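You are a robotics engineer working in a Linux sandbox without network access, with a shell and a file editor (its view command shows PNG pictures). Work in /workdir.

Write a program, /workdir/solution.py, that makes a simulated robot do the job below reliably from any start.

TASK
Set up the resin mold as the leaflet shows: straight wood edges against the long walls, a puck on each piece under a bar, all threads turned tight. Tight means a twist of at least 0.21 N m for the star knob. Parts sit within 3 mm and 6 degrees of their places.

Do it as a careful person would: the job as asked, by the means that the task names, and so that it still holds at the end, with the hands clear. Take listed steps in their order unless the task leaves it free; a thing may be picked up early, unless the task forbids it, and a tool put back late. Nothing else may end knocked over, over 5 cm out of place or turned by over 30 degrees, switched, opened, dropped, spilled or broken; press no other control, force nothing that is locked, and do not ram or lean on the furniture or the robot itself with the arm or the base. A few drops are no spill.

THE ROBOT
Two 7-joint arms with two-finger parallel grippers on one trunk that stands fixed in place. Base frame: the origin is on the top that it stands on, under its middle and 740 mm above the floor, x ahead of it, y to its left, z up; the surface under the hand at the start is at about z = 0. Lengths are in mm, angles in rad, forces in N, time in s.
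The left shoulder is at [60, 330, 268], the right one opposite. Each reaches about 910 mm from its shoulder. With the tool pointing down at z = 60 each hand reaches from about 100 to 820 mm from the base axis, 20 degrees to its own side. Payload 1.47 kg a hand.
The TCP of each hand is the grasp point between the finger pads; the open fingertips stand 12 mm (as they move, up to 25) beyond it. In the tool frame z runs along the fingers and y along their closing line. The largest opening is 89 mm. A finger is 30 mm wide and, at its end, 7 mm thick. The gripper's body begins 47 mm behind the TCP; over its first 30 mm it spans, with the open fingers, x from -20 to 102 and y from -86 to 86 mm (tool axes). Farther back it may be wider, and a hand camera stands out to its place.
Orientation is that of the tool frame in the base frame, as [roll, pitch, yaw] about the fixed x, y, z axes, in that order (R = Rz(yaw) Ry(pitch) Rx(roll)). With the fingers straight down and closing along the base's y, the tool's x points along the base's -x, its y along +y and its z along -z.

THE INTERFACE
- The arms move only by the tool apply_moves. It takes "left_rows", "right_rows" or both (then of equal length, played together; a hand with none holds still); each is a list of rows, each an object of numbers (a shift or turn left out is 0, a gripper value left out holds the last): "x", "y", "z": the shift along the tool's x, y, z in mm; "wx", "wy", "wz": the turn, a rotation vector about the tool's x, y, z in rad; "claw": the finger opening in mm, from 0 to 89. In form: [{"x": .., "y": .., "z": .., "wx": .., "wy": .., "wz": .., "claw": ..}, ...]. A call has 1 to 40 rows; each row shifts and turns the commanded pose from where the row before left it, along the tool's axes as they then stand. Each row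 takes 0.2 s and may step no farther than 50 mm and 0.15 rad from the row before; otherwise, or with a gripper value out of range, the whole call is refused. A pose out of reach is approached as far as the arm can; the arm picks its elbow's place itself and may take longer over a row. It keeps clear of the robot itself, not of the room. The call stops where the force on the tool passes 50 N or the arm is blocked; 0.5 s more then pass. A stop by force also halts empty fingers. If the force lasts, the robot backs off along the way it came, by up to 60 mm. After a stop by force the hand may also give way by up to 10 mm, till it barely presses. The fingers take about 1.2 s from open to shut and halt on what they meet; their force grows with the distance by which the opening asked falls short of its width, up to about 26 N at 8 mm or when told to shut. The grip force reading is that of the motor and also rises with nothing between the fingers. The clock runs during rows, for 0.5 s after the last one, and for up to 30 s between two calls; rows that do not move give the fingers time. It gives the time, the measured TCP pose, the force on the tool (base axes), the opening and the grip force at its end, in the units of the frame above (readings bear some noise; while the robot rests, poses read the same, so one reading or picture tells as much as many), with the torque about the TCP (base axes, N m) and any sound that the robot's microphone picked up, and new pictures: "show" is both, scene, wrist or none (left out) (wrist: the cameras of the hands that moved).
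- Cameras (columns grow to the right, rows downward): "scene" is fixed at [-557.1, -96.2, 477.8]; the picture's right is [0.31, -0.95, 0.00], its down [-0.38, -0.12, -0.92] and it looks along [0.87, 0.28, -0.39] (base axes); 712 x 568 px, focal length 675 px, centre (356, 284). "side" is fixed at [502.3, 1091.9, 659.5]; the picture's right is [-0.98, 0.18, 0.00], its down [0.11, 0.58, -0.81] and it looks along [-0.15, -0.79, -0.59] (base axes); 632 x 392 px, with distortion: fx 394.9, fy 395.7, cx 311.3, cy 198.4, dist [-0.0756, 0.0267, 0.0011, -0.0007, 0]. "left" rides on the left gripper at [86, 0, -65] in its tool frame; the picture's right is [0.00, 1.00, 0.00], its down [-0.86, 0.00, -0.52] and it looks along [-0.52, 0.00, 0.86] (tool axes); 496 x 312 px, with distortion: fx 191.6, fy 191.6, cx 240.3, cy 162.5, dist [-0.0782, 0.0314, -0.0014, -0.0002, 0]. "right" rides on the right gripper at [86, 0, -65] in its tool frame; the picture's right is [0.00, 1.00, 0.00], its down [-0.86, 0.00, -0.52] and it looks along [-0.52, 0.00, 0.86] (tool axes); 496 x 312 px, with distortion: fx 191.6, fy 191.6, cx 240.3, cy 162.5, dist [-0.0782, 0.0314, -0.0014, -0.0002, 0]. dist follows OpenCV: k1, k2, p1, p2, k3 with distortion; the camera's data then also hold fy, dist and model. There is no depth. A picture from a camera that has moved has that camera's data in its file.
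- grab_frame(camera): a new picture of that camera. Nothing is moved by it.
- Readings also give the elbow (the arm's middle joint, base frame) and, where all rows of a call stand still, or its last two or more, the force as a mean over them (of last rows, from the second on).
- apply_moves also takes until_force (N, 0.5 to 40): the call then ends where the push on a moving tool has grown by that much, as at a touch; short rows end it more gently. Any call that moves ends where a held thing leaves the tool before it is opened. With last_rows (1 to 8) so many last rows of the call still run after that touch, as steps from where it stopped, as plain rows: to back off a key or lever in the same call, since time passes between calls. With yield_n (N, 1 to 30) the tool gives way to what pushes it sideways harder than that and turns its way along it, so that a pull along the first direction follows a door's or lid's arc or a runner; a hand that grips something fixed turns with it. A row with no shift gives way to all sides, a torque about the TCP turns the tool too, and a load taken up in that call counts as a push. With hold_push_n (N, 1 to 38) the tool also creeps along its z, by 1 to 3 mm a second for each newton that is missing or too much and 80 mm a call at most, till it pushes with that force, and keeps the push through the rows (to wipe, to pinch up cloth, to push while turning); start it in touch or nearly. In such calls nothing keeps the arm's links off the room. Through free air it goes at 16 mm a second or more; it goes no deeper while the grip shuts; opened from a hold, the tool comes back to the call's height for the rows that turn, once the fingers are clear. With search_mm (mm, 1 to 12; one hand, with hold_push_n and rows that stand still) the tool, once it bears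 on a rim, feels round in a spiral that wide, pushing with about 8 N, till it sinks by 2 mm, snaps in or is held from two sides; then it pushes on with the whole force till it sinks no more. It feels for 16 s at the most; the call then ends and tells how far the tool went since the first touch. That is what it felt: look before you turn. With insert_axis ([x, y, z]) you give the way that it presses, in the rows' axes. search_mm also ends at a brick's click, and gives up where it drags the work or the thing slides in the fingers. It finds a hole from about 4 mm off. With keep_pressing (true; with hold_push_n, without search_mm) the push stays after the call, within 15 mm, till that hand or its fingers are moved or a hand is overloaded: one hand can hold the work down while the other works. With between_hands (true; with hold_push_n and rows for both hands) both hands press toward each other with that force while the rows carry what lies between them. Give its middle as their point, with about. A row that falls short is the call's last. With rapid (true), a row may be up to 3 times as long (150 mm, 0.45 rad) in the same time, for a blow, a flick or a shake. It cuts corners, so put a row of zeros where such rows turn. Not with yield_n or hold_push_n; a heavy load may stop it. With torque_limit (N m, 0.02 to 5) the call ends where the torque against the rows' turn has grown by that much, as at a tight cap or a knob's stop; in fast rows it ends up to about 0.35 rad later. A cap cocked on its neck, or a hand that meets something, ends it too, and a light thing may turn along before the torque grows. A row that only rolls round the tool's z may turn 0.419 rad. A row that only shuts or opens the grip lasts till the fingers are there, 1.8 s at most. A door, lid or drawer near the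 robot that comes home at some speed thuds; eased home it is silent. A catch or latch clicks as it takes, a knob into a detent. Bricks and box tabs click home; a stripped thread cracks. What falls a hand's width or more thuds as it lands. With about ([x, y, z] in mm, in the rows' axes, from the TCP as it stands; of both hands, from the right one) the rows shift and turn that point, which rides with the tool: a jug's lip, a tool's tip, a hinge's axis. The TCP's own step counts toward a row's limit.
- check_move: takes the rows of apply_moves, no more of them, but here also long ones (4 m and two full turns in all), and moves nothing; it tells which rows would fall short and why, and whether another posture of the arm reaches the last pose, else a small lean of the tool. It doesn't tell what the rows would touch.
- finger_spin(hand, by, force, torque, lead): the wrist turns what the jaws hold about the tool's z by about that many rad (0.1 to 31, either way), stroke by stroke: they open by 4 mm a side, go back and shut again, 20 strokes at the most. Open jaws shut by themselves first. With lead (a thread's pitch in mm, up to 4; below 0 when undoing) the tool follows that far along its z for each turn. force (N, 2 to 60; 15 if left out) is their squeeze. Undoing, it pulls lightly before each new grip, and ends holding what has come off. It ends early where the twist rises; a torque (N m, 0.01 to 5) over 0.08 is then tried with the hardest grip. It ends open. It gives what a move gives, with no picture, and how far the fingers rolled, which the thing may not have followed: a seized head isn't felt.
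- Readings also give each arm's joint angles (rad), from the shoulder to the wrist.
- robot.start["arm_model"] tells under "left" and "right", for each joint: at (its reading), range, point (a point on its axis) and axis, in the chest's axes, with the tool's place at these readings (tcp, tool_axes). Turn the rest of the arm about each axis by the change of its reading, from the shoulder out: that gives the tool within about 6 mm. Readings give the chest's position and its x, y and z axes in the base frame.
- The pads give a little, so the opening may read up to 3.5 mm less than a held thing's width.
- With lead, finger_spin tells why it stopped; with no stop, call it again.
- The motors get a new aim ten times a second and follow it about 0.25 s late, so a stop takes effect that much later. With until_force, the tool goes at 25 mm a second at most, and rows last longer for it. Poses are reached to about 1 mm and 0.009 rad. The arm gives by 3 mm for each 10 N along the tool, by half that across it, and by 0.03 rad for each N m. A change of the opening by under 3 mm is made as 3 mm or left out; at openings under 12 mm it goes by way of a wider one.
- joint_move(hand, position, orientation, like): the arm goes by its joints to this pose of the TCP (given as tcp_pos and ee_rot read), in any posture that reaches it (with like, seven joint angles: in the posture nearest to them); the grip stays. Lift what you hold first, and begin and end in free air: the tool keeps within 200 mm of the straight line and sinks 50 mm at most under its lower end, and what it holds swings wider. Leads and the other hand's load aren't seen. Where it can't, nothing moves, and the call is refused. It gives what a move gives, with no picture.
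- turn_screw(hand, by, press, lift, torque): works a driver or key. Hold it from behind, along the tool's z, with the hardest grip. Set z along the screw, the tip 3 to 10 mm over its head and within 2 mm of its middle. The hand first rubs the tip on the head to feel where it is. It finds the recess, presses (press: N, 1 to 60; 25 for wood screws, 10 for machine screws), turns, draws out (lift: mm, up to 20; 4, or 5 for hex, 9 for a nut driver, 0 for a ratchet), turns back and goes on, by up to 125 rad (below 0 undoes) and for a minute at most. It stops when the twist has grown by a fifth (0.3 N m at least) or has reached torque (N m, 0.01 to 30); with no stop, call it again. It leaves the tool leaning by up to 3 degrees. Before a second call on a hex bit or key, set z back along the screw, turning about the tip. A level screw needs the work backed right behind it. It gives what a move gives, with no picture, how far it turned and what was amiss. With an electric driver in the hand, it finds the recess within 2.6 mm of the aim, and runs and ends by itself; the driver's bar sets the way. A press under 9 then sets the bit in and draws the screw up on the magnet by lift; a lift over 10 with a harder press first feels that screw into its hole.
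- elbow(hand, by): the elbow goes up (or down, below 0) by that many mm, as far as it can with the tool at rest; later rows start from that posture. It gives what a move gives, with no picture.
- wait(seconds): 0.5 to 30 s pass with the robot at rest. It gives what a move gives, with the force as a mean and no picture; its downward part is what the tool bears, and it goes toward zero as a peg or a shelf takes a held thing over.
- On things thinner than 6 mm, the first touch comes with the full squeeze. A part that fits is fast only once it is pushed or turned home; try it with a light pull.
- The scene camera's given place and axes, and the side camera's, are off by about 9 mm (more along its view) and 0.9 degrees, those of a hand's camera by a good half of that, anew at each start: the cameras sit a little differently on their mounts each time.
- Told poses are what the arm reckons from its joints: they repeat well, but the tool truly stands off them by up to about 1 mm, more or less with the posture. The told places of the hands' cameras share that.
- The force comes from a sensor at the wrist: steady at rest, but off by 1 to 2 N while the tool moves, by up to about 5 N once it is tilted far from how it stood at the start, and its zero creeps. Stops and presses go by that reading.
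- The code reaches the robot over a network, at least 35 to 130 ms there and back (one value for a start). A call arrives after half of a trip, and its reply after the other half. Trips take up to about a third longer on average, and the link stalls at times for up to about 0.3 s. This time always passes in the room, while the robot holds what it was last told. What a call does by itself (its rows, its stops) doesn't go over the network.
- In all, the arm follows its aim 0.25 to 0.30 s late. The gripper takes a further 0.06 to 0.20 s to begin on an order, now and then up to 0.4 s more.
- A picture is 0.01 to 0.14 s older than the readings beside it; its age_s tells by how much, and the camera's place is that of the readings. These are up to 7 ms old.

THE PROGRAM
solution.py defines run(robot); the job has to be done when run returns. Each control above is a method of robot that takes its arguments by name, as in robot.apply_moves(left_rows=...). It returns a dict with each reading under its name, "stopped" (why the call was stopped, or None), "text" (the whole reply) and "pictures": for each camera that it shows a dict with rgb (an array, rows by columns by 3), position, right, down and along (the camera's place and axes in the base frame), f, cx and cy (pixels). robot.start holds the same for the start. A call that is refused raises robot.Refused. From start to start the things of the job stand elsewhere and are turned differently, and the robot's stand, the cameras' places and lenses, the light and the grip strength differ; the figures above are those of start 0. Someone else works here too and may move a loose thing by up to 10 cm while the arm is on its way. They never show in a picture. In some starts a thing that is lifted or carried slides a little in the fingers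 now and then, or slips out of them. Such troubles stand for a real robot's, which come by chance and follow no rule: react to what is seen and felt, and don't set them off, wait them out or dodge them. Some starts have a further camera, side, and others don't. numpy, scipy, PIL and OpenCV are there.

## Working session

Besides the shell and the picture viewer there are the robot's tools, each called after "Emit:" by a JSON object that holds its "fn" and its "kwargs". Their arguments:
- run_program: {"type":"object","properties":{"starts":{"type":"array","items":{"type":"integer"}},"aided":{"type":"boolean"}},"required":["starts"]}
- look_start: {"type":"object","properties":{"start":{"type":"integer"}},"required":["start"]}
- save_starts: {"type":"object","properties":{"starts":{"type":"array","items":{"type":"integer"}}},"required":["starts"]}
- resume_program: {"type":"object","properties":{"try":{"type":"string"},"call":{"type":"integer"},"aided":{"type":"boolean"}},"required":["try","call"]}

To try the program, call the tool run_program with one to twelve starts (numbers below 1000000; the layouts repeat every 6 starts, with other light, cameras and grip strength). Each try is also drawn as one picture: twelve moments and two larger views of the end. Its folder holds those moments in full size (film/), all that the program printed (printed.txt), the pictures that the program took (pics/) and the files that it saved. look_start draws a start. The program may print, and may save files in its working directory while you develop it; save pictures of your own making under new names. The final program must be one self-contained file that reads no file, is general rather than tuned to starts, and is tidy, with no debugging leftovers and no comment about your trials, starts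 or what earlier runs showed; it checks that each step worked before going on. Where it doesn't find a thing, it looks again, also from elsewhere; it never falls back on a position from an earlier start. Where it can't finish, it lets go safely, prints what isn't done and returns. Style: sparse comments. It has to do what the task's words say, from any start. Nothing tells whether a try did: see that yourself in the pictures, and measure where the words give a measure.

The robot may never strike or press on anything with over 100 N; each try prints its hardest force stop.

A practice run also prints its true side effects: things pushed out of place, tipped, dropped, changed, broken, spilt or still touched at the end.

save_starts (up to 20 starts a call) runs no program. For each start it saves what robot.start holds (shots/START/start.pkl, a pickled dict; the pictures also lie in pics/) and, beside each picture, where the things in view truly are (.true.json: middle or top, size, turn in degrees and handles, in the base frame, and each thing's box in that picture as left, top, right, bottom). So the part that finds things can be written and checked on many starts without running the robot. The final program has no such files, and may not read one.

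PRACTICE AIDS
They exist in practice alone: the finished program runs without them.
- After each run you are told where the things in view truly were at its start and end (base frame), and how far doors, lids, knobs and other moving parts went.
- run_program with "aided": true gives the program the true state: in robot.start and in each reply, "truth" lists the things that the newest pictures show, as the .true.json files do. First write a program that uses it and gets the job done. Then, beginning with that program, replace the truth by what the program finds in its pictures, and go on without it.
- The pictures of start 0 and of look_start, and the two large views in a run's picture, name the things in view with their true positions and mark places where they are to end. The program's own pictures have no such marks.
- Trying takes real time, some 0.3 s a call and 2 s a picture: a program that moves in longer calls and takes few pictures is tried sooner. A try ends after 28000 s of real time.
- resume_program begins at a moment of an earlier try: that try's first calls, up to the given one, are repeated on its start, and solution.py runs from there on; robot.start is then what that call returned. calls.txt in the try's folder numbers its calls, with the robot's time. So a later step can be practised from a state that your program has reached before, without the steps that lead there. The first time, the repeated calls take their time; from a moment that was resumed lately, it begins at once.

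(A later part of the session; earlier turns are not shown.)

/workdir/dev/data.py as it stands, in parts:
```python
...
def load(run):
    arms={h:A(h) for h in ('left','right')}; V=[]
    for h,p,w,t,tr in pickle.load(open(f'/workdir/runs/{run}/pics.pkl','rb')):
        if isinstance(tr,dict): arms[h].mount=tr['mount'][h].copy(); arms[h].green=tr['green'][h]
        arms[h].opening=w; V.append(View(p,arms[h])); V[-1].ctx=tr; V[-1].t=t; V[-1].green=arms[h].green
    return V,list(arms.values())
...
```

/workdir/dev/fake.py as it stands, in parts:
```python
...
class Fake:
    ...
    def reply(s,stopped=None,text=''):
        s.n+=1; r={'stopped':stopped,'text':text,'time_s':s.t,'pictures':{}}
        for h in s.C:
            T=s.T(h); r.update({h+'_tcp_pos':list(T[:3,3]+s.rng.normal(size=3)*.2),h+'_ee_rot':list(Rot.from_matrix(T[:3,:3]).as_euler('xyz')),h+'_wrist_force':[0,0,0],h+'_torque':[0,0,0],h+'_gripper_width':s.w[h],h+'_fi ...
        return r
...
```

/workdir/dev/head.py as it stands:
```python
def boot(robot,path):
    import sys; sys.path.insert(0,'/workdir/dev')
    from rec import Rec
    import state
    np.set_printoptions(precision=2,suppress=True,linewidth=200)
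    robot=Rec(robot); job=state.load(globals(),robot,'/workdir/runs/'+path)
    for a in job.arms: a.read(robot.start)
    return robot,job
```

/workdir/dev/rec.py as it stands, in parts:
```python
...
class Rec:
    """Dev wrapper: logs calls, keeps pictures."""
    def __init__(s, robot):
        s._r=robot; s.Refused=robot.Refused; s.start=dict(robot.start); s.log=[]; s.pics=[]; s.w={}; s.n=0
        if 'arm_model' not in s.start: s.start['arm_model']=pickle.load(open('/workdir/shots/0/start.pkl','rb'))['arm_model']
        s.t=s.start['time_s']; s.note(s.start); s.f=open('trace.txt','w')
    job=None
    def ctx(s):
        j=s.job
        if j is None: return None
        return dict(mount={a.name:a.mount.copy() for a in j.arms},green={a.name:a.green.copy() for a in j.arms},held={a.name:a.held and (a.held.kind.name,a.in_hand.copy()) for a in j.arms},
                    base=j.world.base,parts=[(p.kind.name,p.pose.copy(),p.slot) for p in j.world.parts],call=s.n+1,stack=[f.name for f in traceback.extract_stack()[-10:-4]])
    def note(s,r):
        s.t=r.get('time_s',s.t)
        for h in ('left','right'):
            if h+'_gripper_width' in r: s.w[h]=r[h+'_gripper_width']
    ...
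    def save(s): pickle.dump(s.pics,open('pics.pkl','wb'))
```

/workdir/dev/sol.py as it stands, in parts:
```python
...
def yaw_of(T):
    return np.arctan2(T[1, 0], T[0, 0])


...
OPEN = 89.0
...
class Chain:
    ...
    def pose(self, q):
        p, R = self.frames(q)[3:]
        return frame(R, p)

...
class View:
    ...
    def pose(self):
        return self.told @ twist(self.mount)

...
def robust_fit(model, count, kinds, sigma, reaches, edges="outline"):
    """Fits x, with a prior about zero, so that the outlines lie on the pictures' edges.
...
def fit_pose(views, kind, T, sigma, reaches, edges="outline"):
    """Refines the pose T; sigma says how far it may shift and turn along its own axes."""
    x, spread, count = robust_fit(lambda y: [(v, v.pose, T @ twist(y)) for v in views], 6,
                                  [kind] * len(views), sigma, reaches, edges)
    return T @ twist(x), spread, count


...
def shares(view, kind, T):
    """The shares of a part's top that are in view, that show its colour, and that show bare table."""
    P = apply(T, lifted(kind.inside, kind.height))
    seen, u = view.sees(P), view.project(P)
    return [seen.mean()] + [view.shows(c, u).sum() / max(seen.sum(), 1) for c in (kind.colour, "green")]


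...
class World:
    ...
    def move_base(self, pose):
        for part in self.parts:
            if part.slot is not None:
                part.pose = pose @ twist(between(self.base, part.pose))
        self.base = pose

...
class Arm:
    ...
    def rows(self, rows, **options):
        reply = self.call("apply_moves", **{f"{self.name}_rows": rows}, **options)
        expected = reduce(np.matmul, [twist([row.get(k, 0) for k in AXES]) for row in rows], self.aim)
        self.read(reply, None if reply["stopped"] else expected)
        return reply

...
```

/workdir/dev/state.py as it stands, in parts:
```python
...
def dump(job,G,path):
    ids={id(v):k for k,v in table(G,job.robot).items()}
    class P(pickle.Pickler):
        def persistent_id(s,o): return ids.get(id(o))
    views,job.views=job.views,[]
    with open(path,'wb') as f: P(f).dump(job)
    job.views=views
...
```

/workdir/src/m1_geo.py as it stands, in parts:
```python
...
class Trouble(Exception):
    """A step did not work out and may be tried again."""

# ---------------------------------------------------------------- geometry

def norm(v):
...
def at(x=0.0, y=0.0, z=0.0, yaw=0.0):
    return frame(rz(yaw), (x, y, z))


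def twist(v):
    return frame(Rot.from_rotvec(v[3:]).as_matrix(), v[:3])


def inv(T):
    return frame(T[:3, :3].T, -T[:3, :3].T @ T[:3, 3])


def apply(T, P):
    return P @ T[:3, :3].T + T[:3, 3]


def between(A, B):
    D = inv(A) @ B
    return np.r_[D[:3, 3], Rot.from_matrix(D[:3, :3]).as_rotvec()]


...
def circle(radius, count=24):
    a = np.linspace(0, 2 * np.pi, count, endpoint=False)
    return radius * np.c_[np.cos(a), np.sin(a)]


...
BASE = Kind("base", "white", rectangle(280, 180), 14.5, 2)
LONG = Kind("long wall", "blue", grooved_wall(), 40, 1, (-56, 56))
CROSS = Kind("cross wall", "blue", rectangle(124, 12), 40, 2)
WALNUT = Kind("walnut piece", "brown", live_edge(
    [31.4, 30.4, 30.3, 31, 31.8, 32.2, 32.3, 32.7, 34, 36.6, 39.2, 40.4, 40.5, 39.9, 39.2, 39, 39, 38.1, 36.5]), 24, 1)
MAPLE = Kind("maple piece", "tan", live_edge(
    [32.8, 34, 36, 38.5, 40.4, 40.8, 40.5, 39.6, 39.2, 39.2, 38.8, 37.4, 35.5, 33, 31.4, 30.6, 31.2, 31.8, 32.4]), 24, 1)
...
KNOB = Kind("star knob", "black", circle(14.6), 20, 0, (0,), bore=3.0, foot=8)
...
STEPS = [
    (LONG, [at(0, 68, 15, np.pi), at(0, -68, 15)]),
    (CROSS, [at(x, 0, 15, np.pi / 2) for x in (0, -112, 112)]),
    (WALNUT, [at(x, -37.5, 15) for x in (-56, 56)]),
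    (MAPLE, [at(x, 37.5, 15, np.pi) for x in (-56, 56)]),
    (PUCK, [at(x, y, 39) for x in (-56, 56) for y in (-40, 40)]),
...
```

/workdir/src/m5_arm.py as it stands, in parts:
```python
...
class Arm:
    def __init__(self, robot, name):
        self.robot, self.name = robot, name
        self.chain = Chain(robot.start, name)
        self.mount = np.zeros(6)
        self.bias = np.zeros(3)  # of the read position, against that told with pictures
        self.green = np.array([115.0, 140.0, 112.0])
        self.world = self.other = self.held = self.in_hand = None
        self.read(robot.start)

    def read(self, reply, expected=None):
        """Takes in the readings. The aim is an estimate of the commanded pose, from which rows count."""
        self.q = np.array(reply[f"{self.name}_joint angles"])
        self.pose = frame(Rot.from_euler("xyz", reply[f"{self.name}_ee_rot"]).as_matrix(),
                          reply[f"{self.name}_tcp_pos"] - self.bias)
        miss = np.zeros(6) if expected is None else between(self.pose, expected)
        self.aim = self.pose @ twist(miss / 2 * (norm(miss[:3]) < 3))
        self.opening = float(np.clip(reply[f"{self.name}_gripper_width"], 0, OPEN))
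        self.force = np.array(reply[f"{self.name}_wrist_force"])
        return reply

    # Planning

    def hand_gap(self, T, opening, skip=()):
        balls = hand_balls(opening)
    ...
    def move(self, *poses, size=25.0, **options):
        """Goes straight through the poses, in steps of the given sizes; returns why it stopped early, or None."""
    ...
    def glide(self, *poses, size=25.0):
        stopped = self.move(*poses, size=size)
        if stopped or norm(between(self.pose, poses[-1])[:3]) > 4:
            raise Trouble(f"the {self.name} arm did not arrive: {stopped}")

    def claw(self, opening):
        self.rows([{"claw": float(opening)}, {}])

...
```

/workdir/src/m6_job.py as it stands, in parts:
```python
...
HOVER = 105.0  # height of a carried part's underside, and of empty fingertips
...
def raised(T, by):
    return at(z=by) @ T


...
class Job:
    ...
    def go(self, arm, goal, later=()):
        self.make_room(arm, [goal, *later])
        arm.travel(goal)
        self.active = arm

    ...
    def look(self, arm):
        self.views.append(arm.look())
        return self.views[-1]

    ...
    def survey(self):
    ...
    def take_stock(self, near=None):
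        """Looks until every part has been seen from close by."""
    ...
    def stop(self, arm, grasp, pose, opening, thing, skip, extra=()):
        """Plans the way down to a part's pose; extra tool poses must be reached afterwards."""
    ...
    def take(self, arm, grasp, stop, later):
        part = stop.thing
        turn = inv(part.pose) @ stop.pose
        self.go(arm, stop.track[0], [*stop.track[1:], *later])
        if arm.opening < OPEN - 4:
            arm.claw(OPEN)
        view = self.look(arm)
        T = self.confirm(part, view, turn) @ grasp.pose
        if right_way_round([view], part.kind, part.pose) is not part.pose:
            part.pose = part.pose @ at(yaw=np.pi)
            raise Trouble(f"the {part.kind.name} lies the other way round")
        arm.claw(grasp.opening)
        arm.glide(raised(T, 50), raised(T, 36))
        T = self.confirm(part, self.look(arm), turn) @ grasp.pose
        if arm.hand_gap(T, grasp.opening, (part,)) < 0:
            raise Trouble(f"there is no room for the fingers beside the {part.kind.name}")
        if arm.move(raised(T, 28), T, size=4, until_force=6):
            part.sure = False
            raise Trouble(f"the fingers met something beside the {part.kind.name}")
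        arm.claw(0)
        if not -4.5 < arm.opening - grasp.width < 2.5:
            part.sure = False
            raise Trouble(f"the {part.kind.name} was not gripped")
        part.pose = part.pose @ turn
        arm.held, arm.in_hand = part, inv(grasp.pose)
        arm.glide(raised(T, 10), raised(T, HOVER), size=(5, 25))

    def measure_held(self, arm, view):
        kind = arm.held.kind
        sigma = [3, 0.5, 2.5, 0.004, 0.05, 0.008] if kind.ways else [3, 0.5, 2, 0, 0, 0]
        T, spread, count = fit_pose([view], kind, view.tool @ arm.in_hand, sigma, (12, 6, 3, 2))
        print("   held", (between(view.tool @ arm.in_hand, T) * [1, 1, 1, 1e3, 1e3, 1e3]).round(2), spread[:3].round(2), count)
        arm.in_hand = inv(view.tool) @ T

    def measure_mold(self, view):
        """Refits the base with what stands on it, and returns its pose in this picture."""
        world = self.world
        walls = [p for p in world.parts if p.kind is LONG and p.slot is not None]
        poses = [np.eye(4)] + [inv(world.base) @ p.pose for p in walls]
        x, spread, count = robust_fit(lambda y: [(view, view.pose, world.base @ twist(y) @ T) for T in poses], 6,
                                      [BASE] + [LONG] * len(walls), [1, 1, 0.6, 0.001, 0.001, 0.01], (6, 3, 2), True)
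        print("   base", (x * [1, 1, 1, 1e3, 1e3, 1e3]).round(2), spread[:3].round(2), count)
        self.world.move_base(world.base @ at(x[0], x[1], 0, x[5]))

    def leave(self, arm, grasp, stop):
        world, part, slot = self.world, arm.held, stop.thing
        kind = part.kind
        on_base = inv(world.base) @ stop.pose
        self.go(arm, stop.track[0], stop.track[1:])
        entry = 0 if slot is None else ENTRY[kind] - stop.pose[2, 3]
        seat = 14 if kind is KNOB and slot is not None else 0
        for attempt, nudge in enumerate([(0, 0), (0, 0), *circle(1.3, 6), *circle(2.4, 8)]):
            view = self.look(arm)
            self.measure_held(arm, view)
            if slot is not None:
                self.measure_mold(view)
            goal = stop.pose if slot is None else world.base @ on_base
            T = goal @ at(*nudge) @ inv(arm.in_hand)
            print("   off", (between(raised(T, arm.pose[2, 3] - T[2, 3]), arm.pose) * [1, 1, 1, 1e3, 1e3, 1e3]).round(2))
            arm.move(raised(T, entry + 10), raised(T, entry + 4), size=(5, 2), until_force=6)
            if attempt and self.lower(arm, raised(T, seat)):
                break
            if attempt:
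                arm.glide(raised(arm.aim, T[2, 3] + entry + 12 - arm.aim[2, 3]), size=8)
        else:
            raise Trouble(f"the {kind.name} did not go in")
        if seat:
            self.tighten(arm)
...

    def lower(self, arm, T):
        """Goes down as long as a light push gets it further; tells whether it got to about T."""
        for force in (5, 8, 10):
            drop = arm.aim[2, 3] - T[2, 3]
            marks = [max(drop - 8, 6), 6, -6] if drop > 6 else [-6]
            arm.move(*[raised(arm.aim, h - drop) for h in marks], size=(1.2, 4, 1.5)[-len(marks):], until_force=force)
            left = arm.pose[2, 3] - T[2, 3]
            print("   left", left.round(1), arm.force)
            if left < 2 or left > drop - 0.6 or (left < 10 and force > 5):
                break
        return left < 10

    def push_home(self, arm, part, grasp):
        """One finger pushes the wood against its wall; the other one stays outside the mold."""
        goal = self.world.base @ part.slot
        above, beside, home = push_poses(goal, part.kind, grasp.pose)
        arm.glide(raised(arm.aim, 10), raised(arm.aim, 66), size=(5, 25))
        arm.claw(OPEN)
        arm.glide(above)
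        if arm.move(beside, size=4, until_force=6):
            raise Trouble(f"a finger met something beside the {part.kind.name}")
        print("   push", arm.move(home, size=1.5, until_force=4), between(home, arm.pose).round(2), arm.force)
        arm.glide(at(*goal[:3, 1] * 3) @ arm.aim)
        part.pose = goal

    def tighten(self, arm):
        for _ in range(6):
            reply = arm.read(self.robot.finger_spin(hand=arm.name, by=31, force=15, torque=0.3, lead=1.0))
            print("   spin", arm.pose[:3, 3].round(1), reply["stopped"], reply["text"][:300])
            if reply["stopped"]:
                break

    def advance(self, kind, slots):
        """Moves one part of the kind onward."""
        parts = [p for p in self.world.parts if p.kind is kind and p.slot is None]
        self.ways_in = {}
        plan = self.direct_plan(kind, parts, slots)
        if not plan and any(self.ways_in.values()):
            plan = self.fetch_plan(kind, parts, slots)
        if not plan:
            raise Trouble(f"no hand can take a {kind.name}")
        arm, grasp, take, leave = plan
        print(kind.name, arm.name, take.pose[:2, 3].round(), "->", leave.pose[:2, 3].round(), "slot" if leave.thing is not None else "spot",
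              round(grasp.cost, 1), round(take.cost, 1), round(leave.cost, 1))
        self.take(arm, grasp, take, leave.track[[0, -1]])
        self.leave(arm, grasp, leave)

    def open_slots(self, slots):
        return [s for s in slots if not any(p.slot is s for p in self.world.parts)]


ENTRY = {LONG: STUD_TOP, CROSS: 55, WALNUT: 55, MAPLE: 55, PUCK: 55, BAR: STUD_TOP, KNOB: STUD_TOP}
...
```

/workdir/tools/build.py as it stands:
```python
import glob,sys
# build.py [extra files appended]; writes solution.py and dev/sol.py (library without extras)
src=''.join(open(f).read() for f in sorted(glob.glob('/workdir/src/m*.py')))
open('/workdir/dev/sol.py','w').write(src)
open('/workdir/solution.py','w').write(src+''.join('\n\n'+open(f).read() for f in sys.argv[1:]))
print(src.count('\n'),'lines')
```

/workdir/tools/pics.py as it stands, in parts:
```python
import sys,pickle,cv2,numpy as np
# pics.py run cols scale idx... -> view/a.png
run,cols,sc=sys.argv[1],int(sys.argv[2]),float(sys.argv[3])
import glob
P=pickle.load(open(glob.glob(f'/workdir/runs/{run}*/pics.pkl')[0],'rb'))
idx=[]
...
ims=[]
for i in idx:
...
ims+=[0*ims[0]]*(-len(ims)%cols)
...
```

View /workdir/view/a.png

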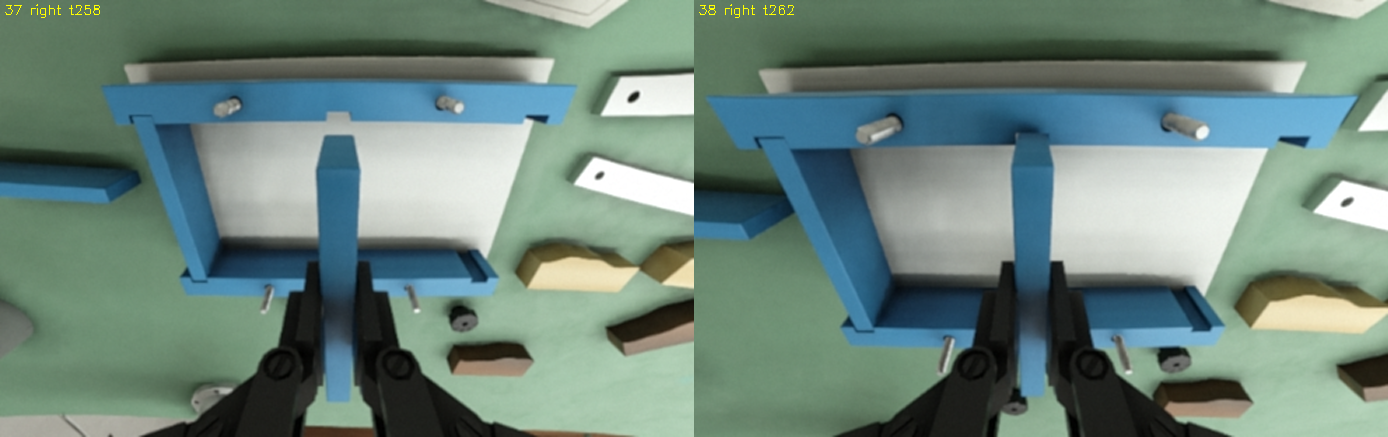

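```bash
cd /workdir; python - <<'E'
p='src/m6_job.py'; s=open(p).read()
old=s[s.index("    def measure_held"):s.index("    def lower(")]
new='''    def measure_held(self, arm, view):
        """Corrects the held part's pose in the hand: slightly, unless the picture shows that it slid."""
        kind, expected = arm.held.kind, view.tool @ arm.in_hand
        turns = np.r_[1, 1, 1, np.full(3, bool(kind.ways))]
        T, _, count = fit_pose([view], kind, expected, turns * [0.5, 0.4, 0.3, 0.002, 0.002, 0.004], (3, 2, 2), "all")
        slid, _, more = fit_pose([view], kind, expected, turns * [3, 0.5, 3, 0.004, 0.05, 0.008], (12, 6, 3, 2), "all")
        log("held", between(expected, T), count, between(expected, slid), more)
        arm.in_hand = inv(view.tool) @ (slid if more > 1.3 * count + 3 else T)

    def measure_mold(self, view):
        """Refits the base and the long walls, which have some play on their studs."""
        world = self.world
        walls = [p for p in world.parts if p.kind is LONG and p.slot is not None]

        def model(y):
            T = world.base @ twist(y[:6])
            poses = [T @ p.slot @ at(dx, dy, 0, turn) for p, (dx, dy, turn) in zip(walls, y[6:].reshape(-1, 3))]
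            return [(view, view.pose, pose) for pose in (T, *poses)]

        sigma = [1, 1, 0.5, 0.001, 0.001, 0.01] + [0.4, 0.4, 0.005] * len(walls)
        x, spread, count = robust_fit(model, len(sigma), [BASE] + [LONG] * len(walls), sigma, (6, 3, 2), "top")
        log("base", x[:6], count)
        world.move_base(world.base @ at(x[0], x[1], 0, x[5]))
        for wall, (dx, dy, turn) in zip(walls, x[6:].reshape(-1, 3)):
            wall.pose = world.base @ wall.slot @ at(dx, dy, 0, turn)

    def place_of(self, kind, slot):
        """Where a slot is now; cross walls and wood go by the long walls."""
        T = self.world.base @ slot
        if kind not in (CROSS, WALNUT, MAPLE):
            return T
        ends = [apply(p.pose @ inv(p.slot), np.array([slot[0, 3], p.slot[1, 3], 0]))
                for p in self.world.parts if p.kind is LONG]
        left, right = sorted(apply(inv(self.world.base), np.array(ends)).tolist(), key=lambda p: -p[1])
        x, y, _ = np.add(left, right) / 2
        return self.world.base @ at(x, y, 0, (right[0] - left[0]) / 136) @ at(-slot[0, 3]) @ slot

    def leave(self, arm, grasp, stop):
        part, slot = arm.held, stop.thing
        kind, fitting = part.kind, slot is not None
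        offset = inv(self.world.base @ slot) @ stop.pose if fitting else None
        entry = ENTRY[kind] - stop.pose[2, 3] if fitting else 0
        seat = 14 if kind is KNOB and fitting else 0
        self.go(arm, stop.track[0], stop.track[1:])
        for attempt, nudge in enumerate([(0, 0), (0, 0), *circle(1.2, 6), *circle(2.2, 8)], not fitting):
            view = self.look(arm)
            self.measure_held(arm, view)
            if fitting:
                self.measure_mold(view)
            goal = self.place_of(kind, slot) @ offset if fitting else stop.pose
            T = goal @ at(*nudge) @ inv(arm.in_hand)
            log("off", between(raised(T, arm.pose[2, 3] - T[2, 3]), arm.pose))
            arm.move(raised(T, entry + 12), raised(T, entry + 4), size=(5, 2), until_force=6)
            if attempt and self.lower(arm, raised(T, seat)):
                break
            if attempt:
                arm.glide(raised(arm.aim, T[2, 3] + entry + 12 - arm.aim[2, 3]), size=8)
        else:
            raise Trouble(f"the {kind.name} did not go in")
        if seat:
            self.tighten(arm)
        part.pose, arm.held = goal, None
        arm.claw(grasp.width + 5)
        if kind in (WALNUT, MAPLE) and fitting:
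            self.push_home(arm, part, slot, grasp)
        arm.glide(raised(arm.aim, 10), raised(arm.aim, HOVER - goal[2, 3]), size=(5, 25))
        view = self.look(arm)
        if fitting:
            self.measure_mold(view)
            part.pose = self.place_of(kind, slot)
        T, spread, count = fit_pose([view], kind, part.pose, [2, 2, 0, 0, 0, 0.03 * bool(kind.ways)], (6, 3, 2))
        log("left at", between(part.pose, T), count, np.array(shares(view, kind, T)))
        part.pose, part.slot = part.pose if fitting else T, slot

'''
s=s.replace(old,new)
s=s.replace('''    def push_home(self, arm, part, grasp):''','''    def push_home(self, arm, part, slot, grasp):''').replace("goal = self.world.base @ part.slot\n","goal = self.place_of(part.kind, slot)\n")
s=s.replace('print("   left", left.round(1), arm.force)','log("left", left)')
s=s.replace('print("   push", arm.move(home, size=1.5, until_force=4), between(home, arm.pose).round(2), arm.force)','log("push", bool(arm.move(home, size=1.5, until_force=4)), between(home, arm.pose))')
s=s.replace('''        print(kind.name, arm.name, take.pose''','''        log(kind.name, arm.name, take.pose''')
s=s.replace('''    def open_slots(''','''    def recover(self):
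        """Lifts the hand clear and finds out anew where the loose parts are."""
        arm = self.active
        if arm.pose[2, 3] < 130:
            arm.claw(min(OPEN, arm.opening + 5))
            arm.move(raised(arm.aim, 150 - arm.aim[2, 3]), size=10)
        arm.claw(OPEN)
        self.views = []
        view = self.look(arm)
        for part in self.world.parts:
            seen, coloured, bare = shares(view, part.kind, part.pose)
            if part.slot is None and seen > 0.5 and bare > 0.15:
                part.sure = False
        self.take_stock(arm.pose[:2, 3])

    def open_slots(''')
open(p,'w').write(s)
p='src/m5_arm.py'; s=open(p).read()
s=s.replace('''        self.force = np.array(reply[f"{self.name}_wrist_force"])
''','''        self.force = np.array(reply[f"{self.name}_wrist_force"])
        if self.held and (self.opening < self.grip - 5 or "left the tool" in str(reply["stopped"])):
            part, self.held = self.held, None
            part.sure = False
            raise Trouble(f"the {part.kind.name} slipped out")
''').replace("self.held = self.in_hand = None","self.held = self.in_hand = self.grip = None")
open(p,'w').write(s)
p='src/m6_job.py'; s=open(p).read()
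s=s.replace("arm.held, arm.in_hand = part, inv(grasp.pose)","arm.held, arm.in_hand, arm.grip = part, inv(grasp.pose), arm.opening")
open(p,'w').write(s)
p='src/m1_geo.py'; s=open(p).read()
s=s.replace('''# ---------------------------------------------------------------- geometry
''','''def log(*a):
    pass


# ---------------------------------------------------------------- geometry
''',1)
open(p,'w').write(s)
E
cat > dev/x_run.py <<'E'
def run(robot):
    import sys; sys.path.insert(0,'/workdir/dev')
    from rec import Rec
    import state,traceback
    resumed=robot.start['time_s']>0
    robot=Rec(robot); globals()['log']=robot.say
    try:
        if resumed:
            robot.job=job=state.load(globals(),robot,open('/workdir/dev/resume.txt').read().strip())
            for a in job.arms: a.read(robot.start)
        else:
            robot.job=job=Job(robot); job.survey()
            log([(p.kind.name,*p.pose[:2,3].round().tolist()) for p in job.world.parts],*[a.mount for a in job.arms])
        fails=0
        for kind,slots in STEPS:
            while job.open_slots(slots):
                state.dump(job,globals(),f'state{robot.n}.pkl'); log('@')
                try: job.advance(kind,job.open_slots(slots))
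                except Trouble as e:
                    print('trouble',e,robot.n); log('trouble',e); fails+=1
                    if fails>3 or job.active.held: raise
                    job.recover()
    except Trouble as e: print('TROUBLE',e,robot.n)
    finally: robot.save()
E
python - <<'E'
p='/workdir/dev/rec.py'; s=open(p).read()
s=s.replace("    job=None\n","""    job=None; g=None
    def say(s,*a):
        import numpy as np
        def f(x):
            if isinstance(x,np.ndarray):
                if x.shape==(6,): return '['+' '.join(f'{v:.1f}' for v in x[:3])+'|'+' '.join(f'{v*1e3:.0f}' for v in x[3:])+']'
                return '['+' '.join(f'{v:.4g}' for v in x.round(2).ravel())+']'
            return f'{x:.2f}' if isinstance(x,float) else str(x)
        s.g=s.g or open('log.txt','w')
        print(f'c{s.n} p{len(s.pics)-1}',*map(f,a),file=s.g,flush=True)
""")
open(p,'w').write(s)
E
echo /workdir/runs/017_start3/state158.pkl > dev/resume.txt; python tools/build.py dev/x_run.py
```

```text
1423 lines
```

Emit:
{"fn": "resume_program", "kwargs": {"try": "017_start3", "call": 158}}

```text
start 3: the program ran to its end; ended at 1030 s after 268 calls; force stops 0; side effects: river knob is still touched; picture: runs/019_start3/film.png
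truly, at the start (base frame, mm): mold base middle [440.0, -156.0, 40.0], turned -40.0 degrees; long wall middle [119.0, -5.0, 20.0], turned -50.0 degrees; long wall middle [159.0, 48.0, 20.0], turned -49.0 degrees; cross wall middle [271.0, 5.0, 20.0], turned 45.0 degrees; cross wall middle [267.0, 59.0, 20.0], turned 42.0 degrees; cross wall middle [159.0, 116.0, 20.0], turned 50.0 degrees; walnut piece middle [432.0, -466.0, 12.0], turned -46.0 degrees; red puck middle [804.0, -346.0, 8.0], turned -61.0 degrees; walnut piece middle [616.0, -542.0, 12.0], turned -7.0 degrees; red puck middle [785.0, -500.0, 8.0], turned -17.0 degrees; maple piece middle [563.0, -375.0, 12.0], turned -45.0 degrees; red puck middle [730.0, -431.0, 8.0], turned -10.0 degrees; maple piece middle [664.0, -462.0, 12.0], turned -49.0 degrees; red puck middle [868.0, -420.0, 8.0], turned -33.0 degrees; clamp bar middle [647.0, -344.0, 5.0], turned 35.0 degrees; clamp bar middle [691.0, -285.0, 5.0], turned 48.0 degrees
truly, at the end (base frame, mm): mold base middle [439.0, -155.0, 40.0], turned -41.0 degrees; long wall middle [395.0, -207.0, 35.0], turned -41.0 degrees; long wall middle [483.0, -103.0, 35.0], turned 140.0 degrees; cross wall middle [526.0, -227.0, 35.0], turned -40.0 degrees; cross wall middle [439.0, -155.0, 35.0], turned -40.0 degrees; cross wall middle [353.0, -83.0, 35.0], turned 139.0 degrees; walnut piece middle [376.0, -144.0, 27.0], turned -42.0 degrees; red puck middle [508.0, -161.0, 47.0], turned -11.0 degrees; walnut piece middle [458.0, -221.0, 27.0], turned -40.0 degrees; red puck middle [456.0, -223.0, 47.0], turned -148.0 degrees; maple piece middle [420.0, -91.0, 27.0], turned 141.0 degrees; red puck middle [422.0, -89.0, 47.0], turned 40.0 degrees;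 maple piece middle [507.0, -163.0, 27.0], turned 140.0 degrees; red puck middle [370.0, -150.0, 47.0], turned -161.0 degrees; clamp bar middle [397.0, -118.0, 60.0], turned 139.0 degrees; clamp bar middle [482.0, -191.0, 60.0], turned 140.0 degrees
trouble the walnut piece slipped out 9
   spin [ 437.2 -243.3   99.6] None time_s: 861.2
left_tcp_pos: [287.4, 295.6, 324.8]
left_ee_rot: [3.14, 0.002, -1.642]
left_wrist_force: [-0.6, -0.4, -0.1]
left_mean force: [-0.52, -0.34, -0.06]
left_torque: [0.1, -0.08, -0.01]
left_gripper_width: 89.0
left_finger_force: 0.0
left_joint angles: [0.157, -0.864, -0.003, 2.447, -0.003, 
   spin [ 437.4 -243.3   97.7] None time_s: 924.0
left_tcp_pos: [287.4, 295.6, 324.8]
left_ee_rot: [3.14, 0.002, -1.642]
left_wrist_force: [-0.4, -0.4, 0.1]
left_mean force: [-0.43, -0.47, 0.01]
left_torque: [0.09, -0.05, -0.01]
left_gripper_width: 89.0
left_finger_force: 0.1
left_joint angles: [0.159, -0.864, -0.003, 2.447, -0.005, 1
   spin [ 437.5 -243.4   95.7] the twist at the wrist rose to the torque asked for time_s: 970.7
left_tcp_pos: [287.4, 295.6, 324.8]
left_ee_rot: [3.14, 0.002, -1.642]
left_wrist_force: [-0.4, -0.4, 0.0]
left_mean force: [-0.43, -0.37, -0.06]
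left_torque: [0.09, -0.05, 0.0]
left_gripper_width: 89.0
left_finger_force: 0.0
left_joint angles: [0.159, -0.864, -0.003, 2.447, -0.005, 1.
trouble the star knob was not gripped 246
trouble the star knob was not gripped 257
trouble the star knob was not gripped 268
TROUBLE the star knob was not gripped 268
```

```bash
cd /workdir; cat runs/019_start3/log.txt | cut -c1-150 | grep -v "@\| off " ; grep -n "finger_spin" runs/019_start3/trace.txt | cut -c1-900
```

```text
c0 p0 walnut piece right [431 -466] -> [384 -133] slot 0.50 1.50 2.50
c9 p2 trouble the walnut piece slipped out
c11 p3 walnut piece right [432 -501] -> [384 -133] slot 0.50 1.50 2.40
c21 p6 held [-0.5 0.0 0.0|-0 -1 -1] 51 [0.4 -0.2 -0.8|1 -55 6] 81
c21 p6 base [0.9 -1.4 0.1|0 -0 -4] 175
c23 p7 held [0.0 -0.0 0.0|0 -0 0] 80 [-1.6 -0.0 -1.6|0 25 4] 79
c23 p7 base [0.4 -0.1 -0.0|0 -0 -1] 148
c25 p7 left 0.52
c31 p7 push False [-0.1 -0.8 -0.1|-2 -2 2]
c34 p8 base [-0.2 0.2 -0.1|0 -0 -2] 352
c34 p8 left at [1.1 0.2 0.0|0 0 -5] 94 [1 0.97 0]
c34 p8 walnut piece right [615 -542] -> [469 -207] slot 0.80 2.10 2.60
c44 p11 held [-0.1 -0.0 -0.0|0 -0 1] 66 [-1.8 -0.0 -1.8|0 24 4] 78
c44 p11 base [-0.1 0.0 0.2|-0 -0 2] 130
c46 p12 held [0.0 -0.0 0.0|0 0 0] 45 [0.8 -1.0 4.4|1 61 8] 63
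c46 p12 base [-0.1 -0.2 0.2|0 -0 -1] 93
c48 p12 left 3.80
c49 p12 left 3.90
c55 p12 push False [-0.1 -0.7 -0.1|-0 -5 -3]
c58 p13 base [-0.7 0.1 0.3|0 -0 -2] 399
c58 p13 left at [1.7 -0.1 0.0|0 0 -5] 86 [1 0.95 0]
c58 p13 maple piece right [563 -375] -> [408 -104] slot 0.50 1.60 2.60
c68 p16 held [0.5 0.3 0.0|-0 1 1] 78 [0.5 0.2 0.1|-0 4 1] 79
c68 p16 base [-0.0 -1.1 -0.1|0 -0 -1] 231
c70 p17 held [0.2 0.0 0.2|0 1 0] 70 [0.7 0.1 1.0|-0 -5 2] 76
c70 p17 base [0.2 -0.1 0.0|0 -1 0] 209
c72 p17 left 0.12
c78 p17 push False [-0.3 -0.4 0.9|-4 1 -3]
c81 p18 base [0.0 0.5 0.1|-0 -0 -0] 365
c81 p18 left at [-0.2 0.6 0.0|0 0 13] 90 [1 1 0]
c81 p18 maple piece right [664 -461] -> [493 -177] slot 1.00 2.00 1.90
c91 p21 held [0.6 0.5 -0.0|-0 0 1] 44 [-0.6 0.2 -0.9|-0 53 4] 76
c91 p21 base [-0.3 0.3 0.2|0 -0 2] 186
c93 p22 held [-0.0 0.0 0.0|-0 0 1] 69 [-0.1 -0.0 -0.1|-0 5 1] 72
c93 p22 base [-0.4 -0.1 0.2|0 -0 1] 162
c95 p22 left 0.76
c101 p22 push False [-0.7 -0.3 0.5|-4 -4 -1]
c104 p23 base [-0.2 0.1 0.1|0 -0 -1] 234
c104 p23 left at [-1.8 -0.3 0.0|0 0 9] 103 [1 0.99 0]
c104 p23 puck right [729 -431] -> [421 -89] slot 1.00 2.10 2.60
c114 p26 held [0.1 0.0 -0.0|0 0 0] 11 [-1.6 0.0 -2.4|0 0 0] 14
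c114 p26 base [1.3 0.2 0.2|-0 -0 1] 206
c116 p27 held [-0.2 -0.0 0.1|0 0 0] 11 [-1.7 0.0 -1.3|0 0 0] 14
c116 p27 base [0.1 0.7 0.0|-0 0 7] 106
c118 p27 left 0.36
c121 p28 base [-0.1 -0.4 0.2|-0 -0 -5] 202
c121 p28 left at [-0.1 0.7 0.0|0 0 0] 21 [1 1 0]
c121 p28 puck right [804 -345] -> [507 -161] slot 2.10 2.20 2.70
c132 p31 held [-0.0 0.0 -0.0|0 0 0] 10 [-1.0 -0.0 -2.0|0 0 0] 17
c132 p31 base [-0.2 -0.1 0.3|-0 -0 -3] 360
c134 p32 held [0.0 0.0 -0.0|0 0 0] 15 [-0.5 -0.0 -1.5|0 0 0] 16
c134 p32 base [0.4 0.2 -0.2|-0 0 4] 265
c136 p32 left -1.13
c139 p33 base [-0.3 -0.2 0.2|-0 -0 -5] 365
c139 p33 left at [0.4 0.5 0.0|0 0 0] 17 [1 1 0]
c139 p33 puck right [785 -500] -> [456 -222] slot 2.10 2.20 2.90
c151 p36 held [0.2 -0.0 -0.0|0 0 0] 16 [-0.2 0.0 -1.7|0 0 0] 16
c151 p36 base [-0.1 -0.2 0.6|0 -0 -1] 448
c153 p37 held [0.2 0.0 -0.0|0 0 0] 13 [0.2 0.1 -0.2|0 0 0] 12
c153 p37 base [0.4 -0.0 0.1|0 -0 -2] 363
c155 p37 left 1.23
c158 p38 base [-0.5 -0.1 0.5|0 -0 1] 446
c158 p38 left at [0.6 -0.2 0.0|0 0 0] 24 [1 1 0]
c158 p38 puck right [867 -420] -> [370 -150] slot 2.10 3.50 2.90
c171 p41 held [0.1 -0.0 -0.0|0 0 0] 16 [-0.3 0.0 -1.5|0 0 0] 16
c171 p41 base [0.5 0.1 0.3|0 -0 -1] 447
c173 p42 held [0.1 0.0 -0.0|0 0 0] 13 [-0.0 0.0 -0.5|0 0 0] 14
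c173 p42 base [-0.6 -0.2 0.1|0 0 -1] 340
c175 p42 left 2.30
c176 p42 left 2.30
c179 p43 base [0.7 0.2 0.2|0 -0 0] 451
c179 p43 left at [-0.1 -0.5 0.0|0 0 0] 18 [1 1 0]
c179 p43 clamp bar right [647 -344] -> [396 -120] slot 0.00 2.10 1.70
c191 p46 held [-0.6 0.0 -0.1|-0 0 4] 83 [-1.4 -0.0 -3.2|0 -0 4] 132
c191 p46 base [-0.9 0.4 -0.1|-0 -0 2] 186
c193 p47 held [0.1 -0.0 0.0|0 -0 1] 136 [0.1 -0.0 0.1|0 -1 1] 137
c193 p47 base [0.2 0.4 0.2|-0 -0 2] 121
c195 p47 left -0.34
c198 p48 base [0.1 -0.2 -0.1|-0 -0 -1] 206
c198 p48 left at [1.3 0.3 0.0|0 0 -5] 207 [1 0.98 0]
c198 p48 clamp bar right [691 -286] -> [482 -192] slot 0.00 2.20 1.50
c209 p51 held [0.0 0.1 0.1|-0 1 3] 135 [-0.1 0.0 -0.4|-0 8 3] 125
c209 p51 base [-0.7 0.5 0.1|0 0 2] 162
c211 p52 held [-0.1 -0.0 0.1|0 1 -0] 134 [-0.2 -0.0 -0.4|0 6 -1] 134
c211 p52 base [0.2 0.0 0.4|-0 0 2] 103
c213 p52 left 22.50
c214 p52 left 0.20
c217 p53 base [-0.2 0.1 0.3|0 0 -2] 164
c217 p53 left at [0.3 -0.2 0.0|0 0 1] 198 [1 0.92 0]
c217 p53 star knob right [441 -368] -> [438 -243] slot 0.00 1.40 1.40
c228 p56 held [-0.4 -0.0 0.2|0 0 0] 32 [0.1 0.0 0.6|0 0 0] 32
c228 p56 base [0.1 -0.5 0.0|0 -0 -6] 157
c230 p57 held [-0.1 0.0 0.0|0 0 0] 30 [0.1 0.0 0.2|0 0 0] 30
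c230 p57 base [-0.0 -0.1 -0.1|0 -0 -2] 97
c232 p57 left -6.28
c238 p58 base [0.3 -0.0 0.2|-0 -0 1] 163
c238 p58 left at [0.4 0.4 0.0|0 0 0] 30 [1 1 0]
c238 p58 star knob right [350 -303] -> [440 -67] slot 0.00 2.20 1.50
c246 p60 trouble the star knob was not gripped
c250 p61 star knob right [351 -302] -> [440 -67] slot 0.00 2.20 1.50
c257 p63 trouble the star knob was not gripped
c261 p64 star knob right [351 -302] -> [440 -67] slot 0.00 2.20 1.50
c268 p66 trouble the star knob was not gripped
233:233 t=861.2 finger_spin right {'by': 31, 'force': 15, 'torque': 0.3, 'lead': 1.0} real=142.7 p=[437.3, -243.5, 100.0] F=[0.4, -0.1, 1.0] T=[0.03, 0.08, 0.0] w=45.4 g=0.1 q=[0.03, -0.06, 0.2, 2.52, 0.02, 0.69, 2.66] TEXT fingers rolled: 19.024 | strokes: 7
234:234 t=924.0 finger_spin right {'by': 31, 'force': 15, 'torque': 0.3, 'lead': 1.0} real=136.7 p=[437.5, -243.5, 98.1] F=[0.4, -0.3, 1.0] T=[0.06, 0.08, 0.0] w=44.8 g=0.1 q=[0.04, -0.06, 0.18, 2.52, 0.04, 0.67, 2.63] TEXT fingers rolled: 15.708 | strokes: 6
235:235 t=970.7 finger_spin right {'by': 31, 'force': 15, 'torque': 0.3, 'lead': 1.0} real=103.5 p=[437.6, -243.6, 96.1] F=[0.1, -0.5, 0.7] T=[0.08, 0.03, 0.0] w=44.8 g=0.1 q=[0.12, -0.05, 0.1, 2.52, 0.02, 0.67, -0.17] STOP the twist at the wrist rose to the torque asked for TEXT fingers rolled: 6.318 | strokes: 5 | stopped: the twist at the wrist rose to the torque asked for
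```

```bash
cd /workdir; sed -n '224,232p;236,247p' runs/019_start3/trace.txt | cut -c1-200; python tools/pics.py 019 3 0.9 55 56 57 58 59 60
```

```text
224 t=782.1 apply_moves right {'right_rows': 9, 'until_force': 6} real=1.9 p=[441.1, -366.2, 30.4] F=[0.8, 0.2, 0.9] T=[-0.02, 0.13, 0.0] w=40.3 g=0.1 q=[0.05, 0.12, -0.13, 2.57, 0.02, 0.45, -0.63]
225 t=784.0 apply_moves right {'right_rows': 2} real=2.1 p=[441.1, -366.2, 30.4] F=[0.6, 0.2, 0.9] T=[0.0, 0.11, 0.0] w=30.7 g=28.1 q=[0.05, 0.12, -0.13, 2.57, 0.02, 0.45, -0.63]
226 t=786.0 apply_moves right {'right_rows': 7} real=2.6 p=[440.7, -366.4, 136.7] F=[0.7, 0.0, 0.2] T=[0.02, 0.12, 0.0] w=30.7 g=27.4 q=[0.04, -0.16, -0.13, 2.49, -0.03, 0.81, -0.6]
227 t=787.3 joint_move right {} real=1.5 p=[438.0, -241.7, 135.6] F=[0.5, -0.4, 0.7] T=[0.07, 0.08, 0.0] w=30.7 g=28.4 q=[0.21, -0.14, 0.02, 2.48, 0.0, 0.8, -0.64] like=[0.22, -0.14, 0.01, 2.48, 0.0, 
228 t=788.1 apply_moves right {'right_rows': 1, 'show': 'wrist'} real=1.4 p=[437.9, -242.7, 135.6] F=[0.6, -0.2, 0.6] T=[0.05, 0.1, 0.0] w=30.7 g=27.9 q=[0.21, -0.14, 0.02, 2.48, 0.0, 0.8, -0.65]
229 t=790.2 apply_moves right {'right_rows': 7, 'until_force': 6} real=2.7 p=[437.1, -243.8, 113.6] F=[0.5, -0.5, 0.0] T=[0.09, 0.08, 0.0] w=30.7 g=28.0 q=[0.2, -0.09, 0.02, 2.51, 0.0, 0.73, -0.65]
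230 t=791.1 apply_moves right {'right_rows': 1, 'show': 'wrist'} real=1.5 p=[437.1, -243.8, 113.7] F=[0.4, -0.5, 0.1] T=[0.09, 0.07, 0.0] w=30.7 g=27.9 q=[0.2, -0.09, 0.02, 2.51, 0.0, 0.73, -0.65]
231 t=793.0 apply_moves right {'right_rows': 6, 'until_force': 6} real=2.3 p=[437.0, -242.4, 113.1] F=[0.9, 0.1, 0.5] T=[0.0, 0.15, 0.0] w=30.7 g=28.2 q=[0.2, -0.09, 0.02, 2.51, 0.0, 0.73, -0.64]
232 t=795.1 apply_moves right {'right_rows': 7, 'until_force': 5} real=4.7 p=[437.2, -242.9, 103.4] F=[1.0, -0.6, 0.6] T=[0.06, 0.09, 0.0] w=30.7 g=28.1 q=[0.2, -0.07, 0.02, 2.51, 0.0, 0.7, -0.64]
236 t=972.1 apply_moves right {'right_rows': 2} real=1.1 p=[437.6, -243.6, 96.1] F=[0.3, -0.2, 0.7] T=[0.04, 0.06, 0.01] w=33.6 g=0.1 q=[0.12, -0.05, 0.1, 2.52, 0.02, 0.67, -0.17]
237 t=973.8 apply_moves right {'right_rows': 5} real=1.3 p=[436.8, -243.4, 136.0] F=[0.3, -0.4, 0.4] T=[0.07, 0.05, 0.0] w=33.6 g=0.0 q=[0.13, -0.14, 0.1, 2.48, 0.03, 0.8, -0.18]
238 t=974.7 apply_moves right {'right_rows': 1, 'show': 'wrist'} real=1.7 p=[436.9, -243.4, 135.7] F=[0.0, -0.2, 0.6] T=[0.04, 0.01, 0.0] w=33.6 g=0.0 q=[0.13, -0.14, 0.1, 2.48, 0.03, 0.8, -0.18]
239 t=979.0 joint_move right {} real=3.1 p=[350.4, -302.8, 135.1] F=[0.1, -0.5, 0.9] T=[0.08, 0.02, 0.01] w=33.6 g=0.1 q=[0.03, -0.49, 0.07, 2.78, 0.04, 0.85, 0.06] like=[0.05, -0.49, 0.04, 2.79, 0.03
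240 t=981.7 apply_moves right {'right_rows': 2} real=2.1 p=[350.7, -302.9, 136.0] F=[-0.1, -0.3, 1.2] T=[0.05, 0.0, 0.01] w=89.0 g=0.1 q=[0.03, -0.49, 0.07, 2.79, 0.04, 0.85, 0.06]
241 t=982.5 apply_moves right {'right_rows': 1, 'show': 'wrist'} real=1.2 p=[350.7, -302.9, 136.0] F=[0.1, -0.3, 1.2] T=[0.06, 0.01, 0.01] w=89.0 g=0.1 q=[0.03, -0.49, 0.07, 2.79, 0.04, 0.85, 0.06]
242 t=984.4 apply_moves right {'right_rows': 2} real=1.4 p=[350.7, -302.9, 135.9] F=[0.0, -0.4, 1.1] T=[0.07, 0.01, 0.0] w=40.0 g=0.1 q=[0.03, -0.49, 0.07, 2.79, 0.04, 0.85, 0.06]
243 t=985.9 apply_moves right {'right_rows': 4} real=1.1 p=[350.6, -301.9, 66.3] F=[0.4, -0.1, 0.8] T=[0.02, 0.06, 0.01] w=40.0 g=0.1 q=[0.03, -0.28, 0.07, 2.86, 0.04, 0.56, 0.07]
244 t=986.8 apply_moves right {'right_rows': 1, 'show': 'wrist'} real=1.2 p=[350.5, -301.9, 66.6] F=[0.5, -0.4, 0.6] T=[0.07, 0.08, 0.01] w=40.0 g=0.1 q=[0.03, -0.28, 0.07, 2.87, 0.04, 0.56, 0.07]
245 t=989.2 apply_moves right {'right_rows': 9, 'until_force': 6} real=2.0 p=[349.8, -301.8, 31.0] F=[0.4, -0.3, 0.7] T=[0.06, 0.07, 0.02] w=40.0 g=0.0 q=[0.02, -0.13, 0.08, 2.88, 0.02, 0.39, 0.08]
246 t=990.9 apply_moves right {'right_rows': 2} real=1.7 p=[350.9, -301.8, 30.9] F=[0.5, -0.3, 0.8] T=[0.04, 0.08, 0.02] w=31.7 g=27.9 q=[0.02, -0.13, 0.08, 2.88, 0.02, 0.39, 0.08]
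247 t=992.2 apply_moves right {'right_rows': 2} real=1.3 p=[350.9, -301.8, 30.8] F=[0.3, -0.1, 0.9] T=[0.03, 0.05, 0.01] w=36.5 g=0.1 q=[0.02, -0.13, 0.08, 2.88, 0.02, 0.39, 0.08]
```

View /workdir/view/a.png

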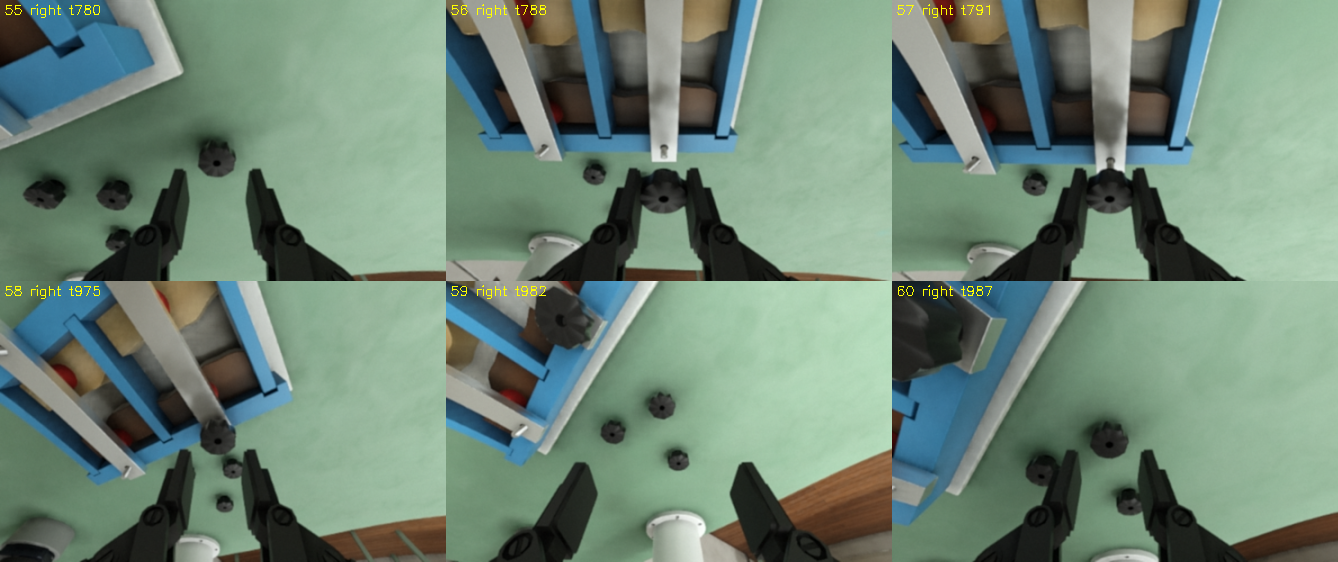

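```bash
cd /workdir
cat > dev/x_knob.py <<'E'
def run(robot):
    robot,job=boot(robot,'019_start3/state217.pkl'); robot.job=job; globals()['log']=robot.say
    arm=job.arms[1]
    def st(tag): print(tag,arm.pose[:3,3].round(1),'q7',arm.q[6],'w',arm.opening,'F',arm.force,'Tz',robot.last['right_torque'][2],'t',robot.t,(robot.last['stopped'] or '')[:40])
    try:
        arm.move(raised(arm.aim,-9),size=1,until_force=5); st('down')
        def roll(a,size=0.4,**k):
            n=int(np.ceil(abs(a)/size)); return arm.rows([{'wz':a/n}]*n,**k)
        roll(2.36-arm.q[6],torque_limit=0.1); st('first')
        for i in range(14):
            arm.rows([{'claw':40.},{'z':0.75}]+[{'wz':-np.pi/8}]*12+[{'claw':0.},{}])
            r=roll(1.5*np.pi,torque_limit=0.1); st(i)
            if r['stopped']: break
        arm.claw(40); roll(-1.5-arm.q[6]); 
        for tq in (0.15,0.22,0.3,0.4,0.5,0.7):
            v=arm.look(); job.measure_mold(v); print('base',job.world.base[:2,3],np.degrees(yaw_of(job.world.base)).round(2))
            arm.claw(0); st('grip')
            r=roll(0.4,0.02,torque_limit=tq); st(tq)
            arm.claw(40)
        v=arm.look(); job.measure_mold(v); print('base',job.world.base[:2,3],np.degrees(yaw_of(job.world.base)).round(2))
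    finally: robot.save()
E
python tools/build.py dev/head.py dev/x_knob.py; sed -n '388,391p' runs/019_start3/calls.txt
```

```text
1423 lines
388 791.1 s apply_moves
389 793.0 s apply_moves
390 795.1 s apply_moves
391 861.2 s finger_spin
```

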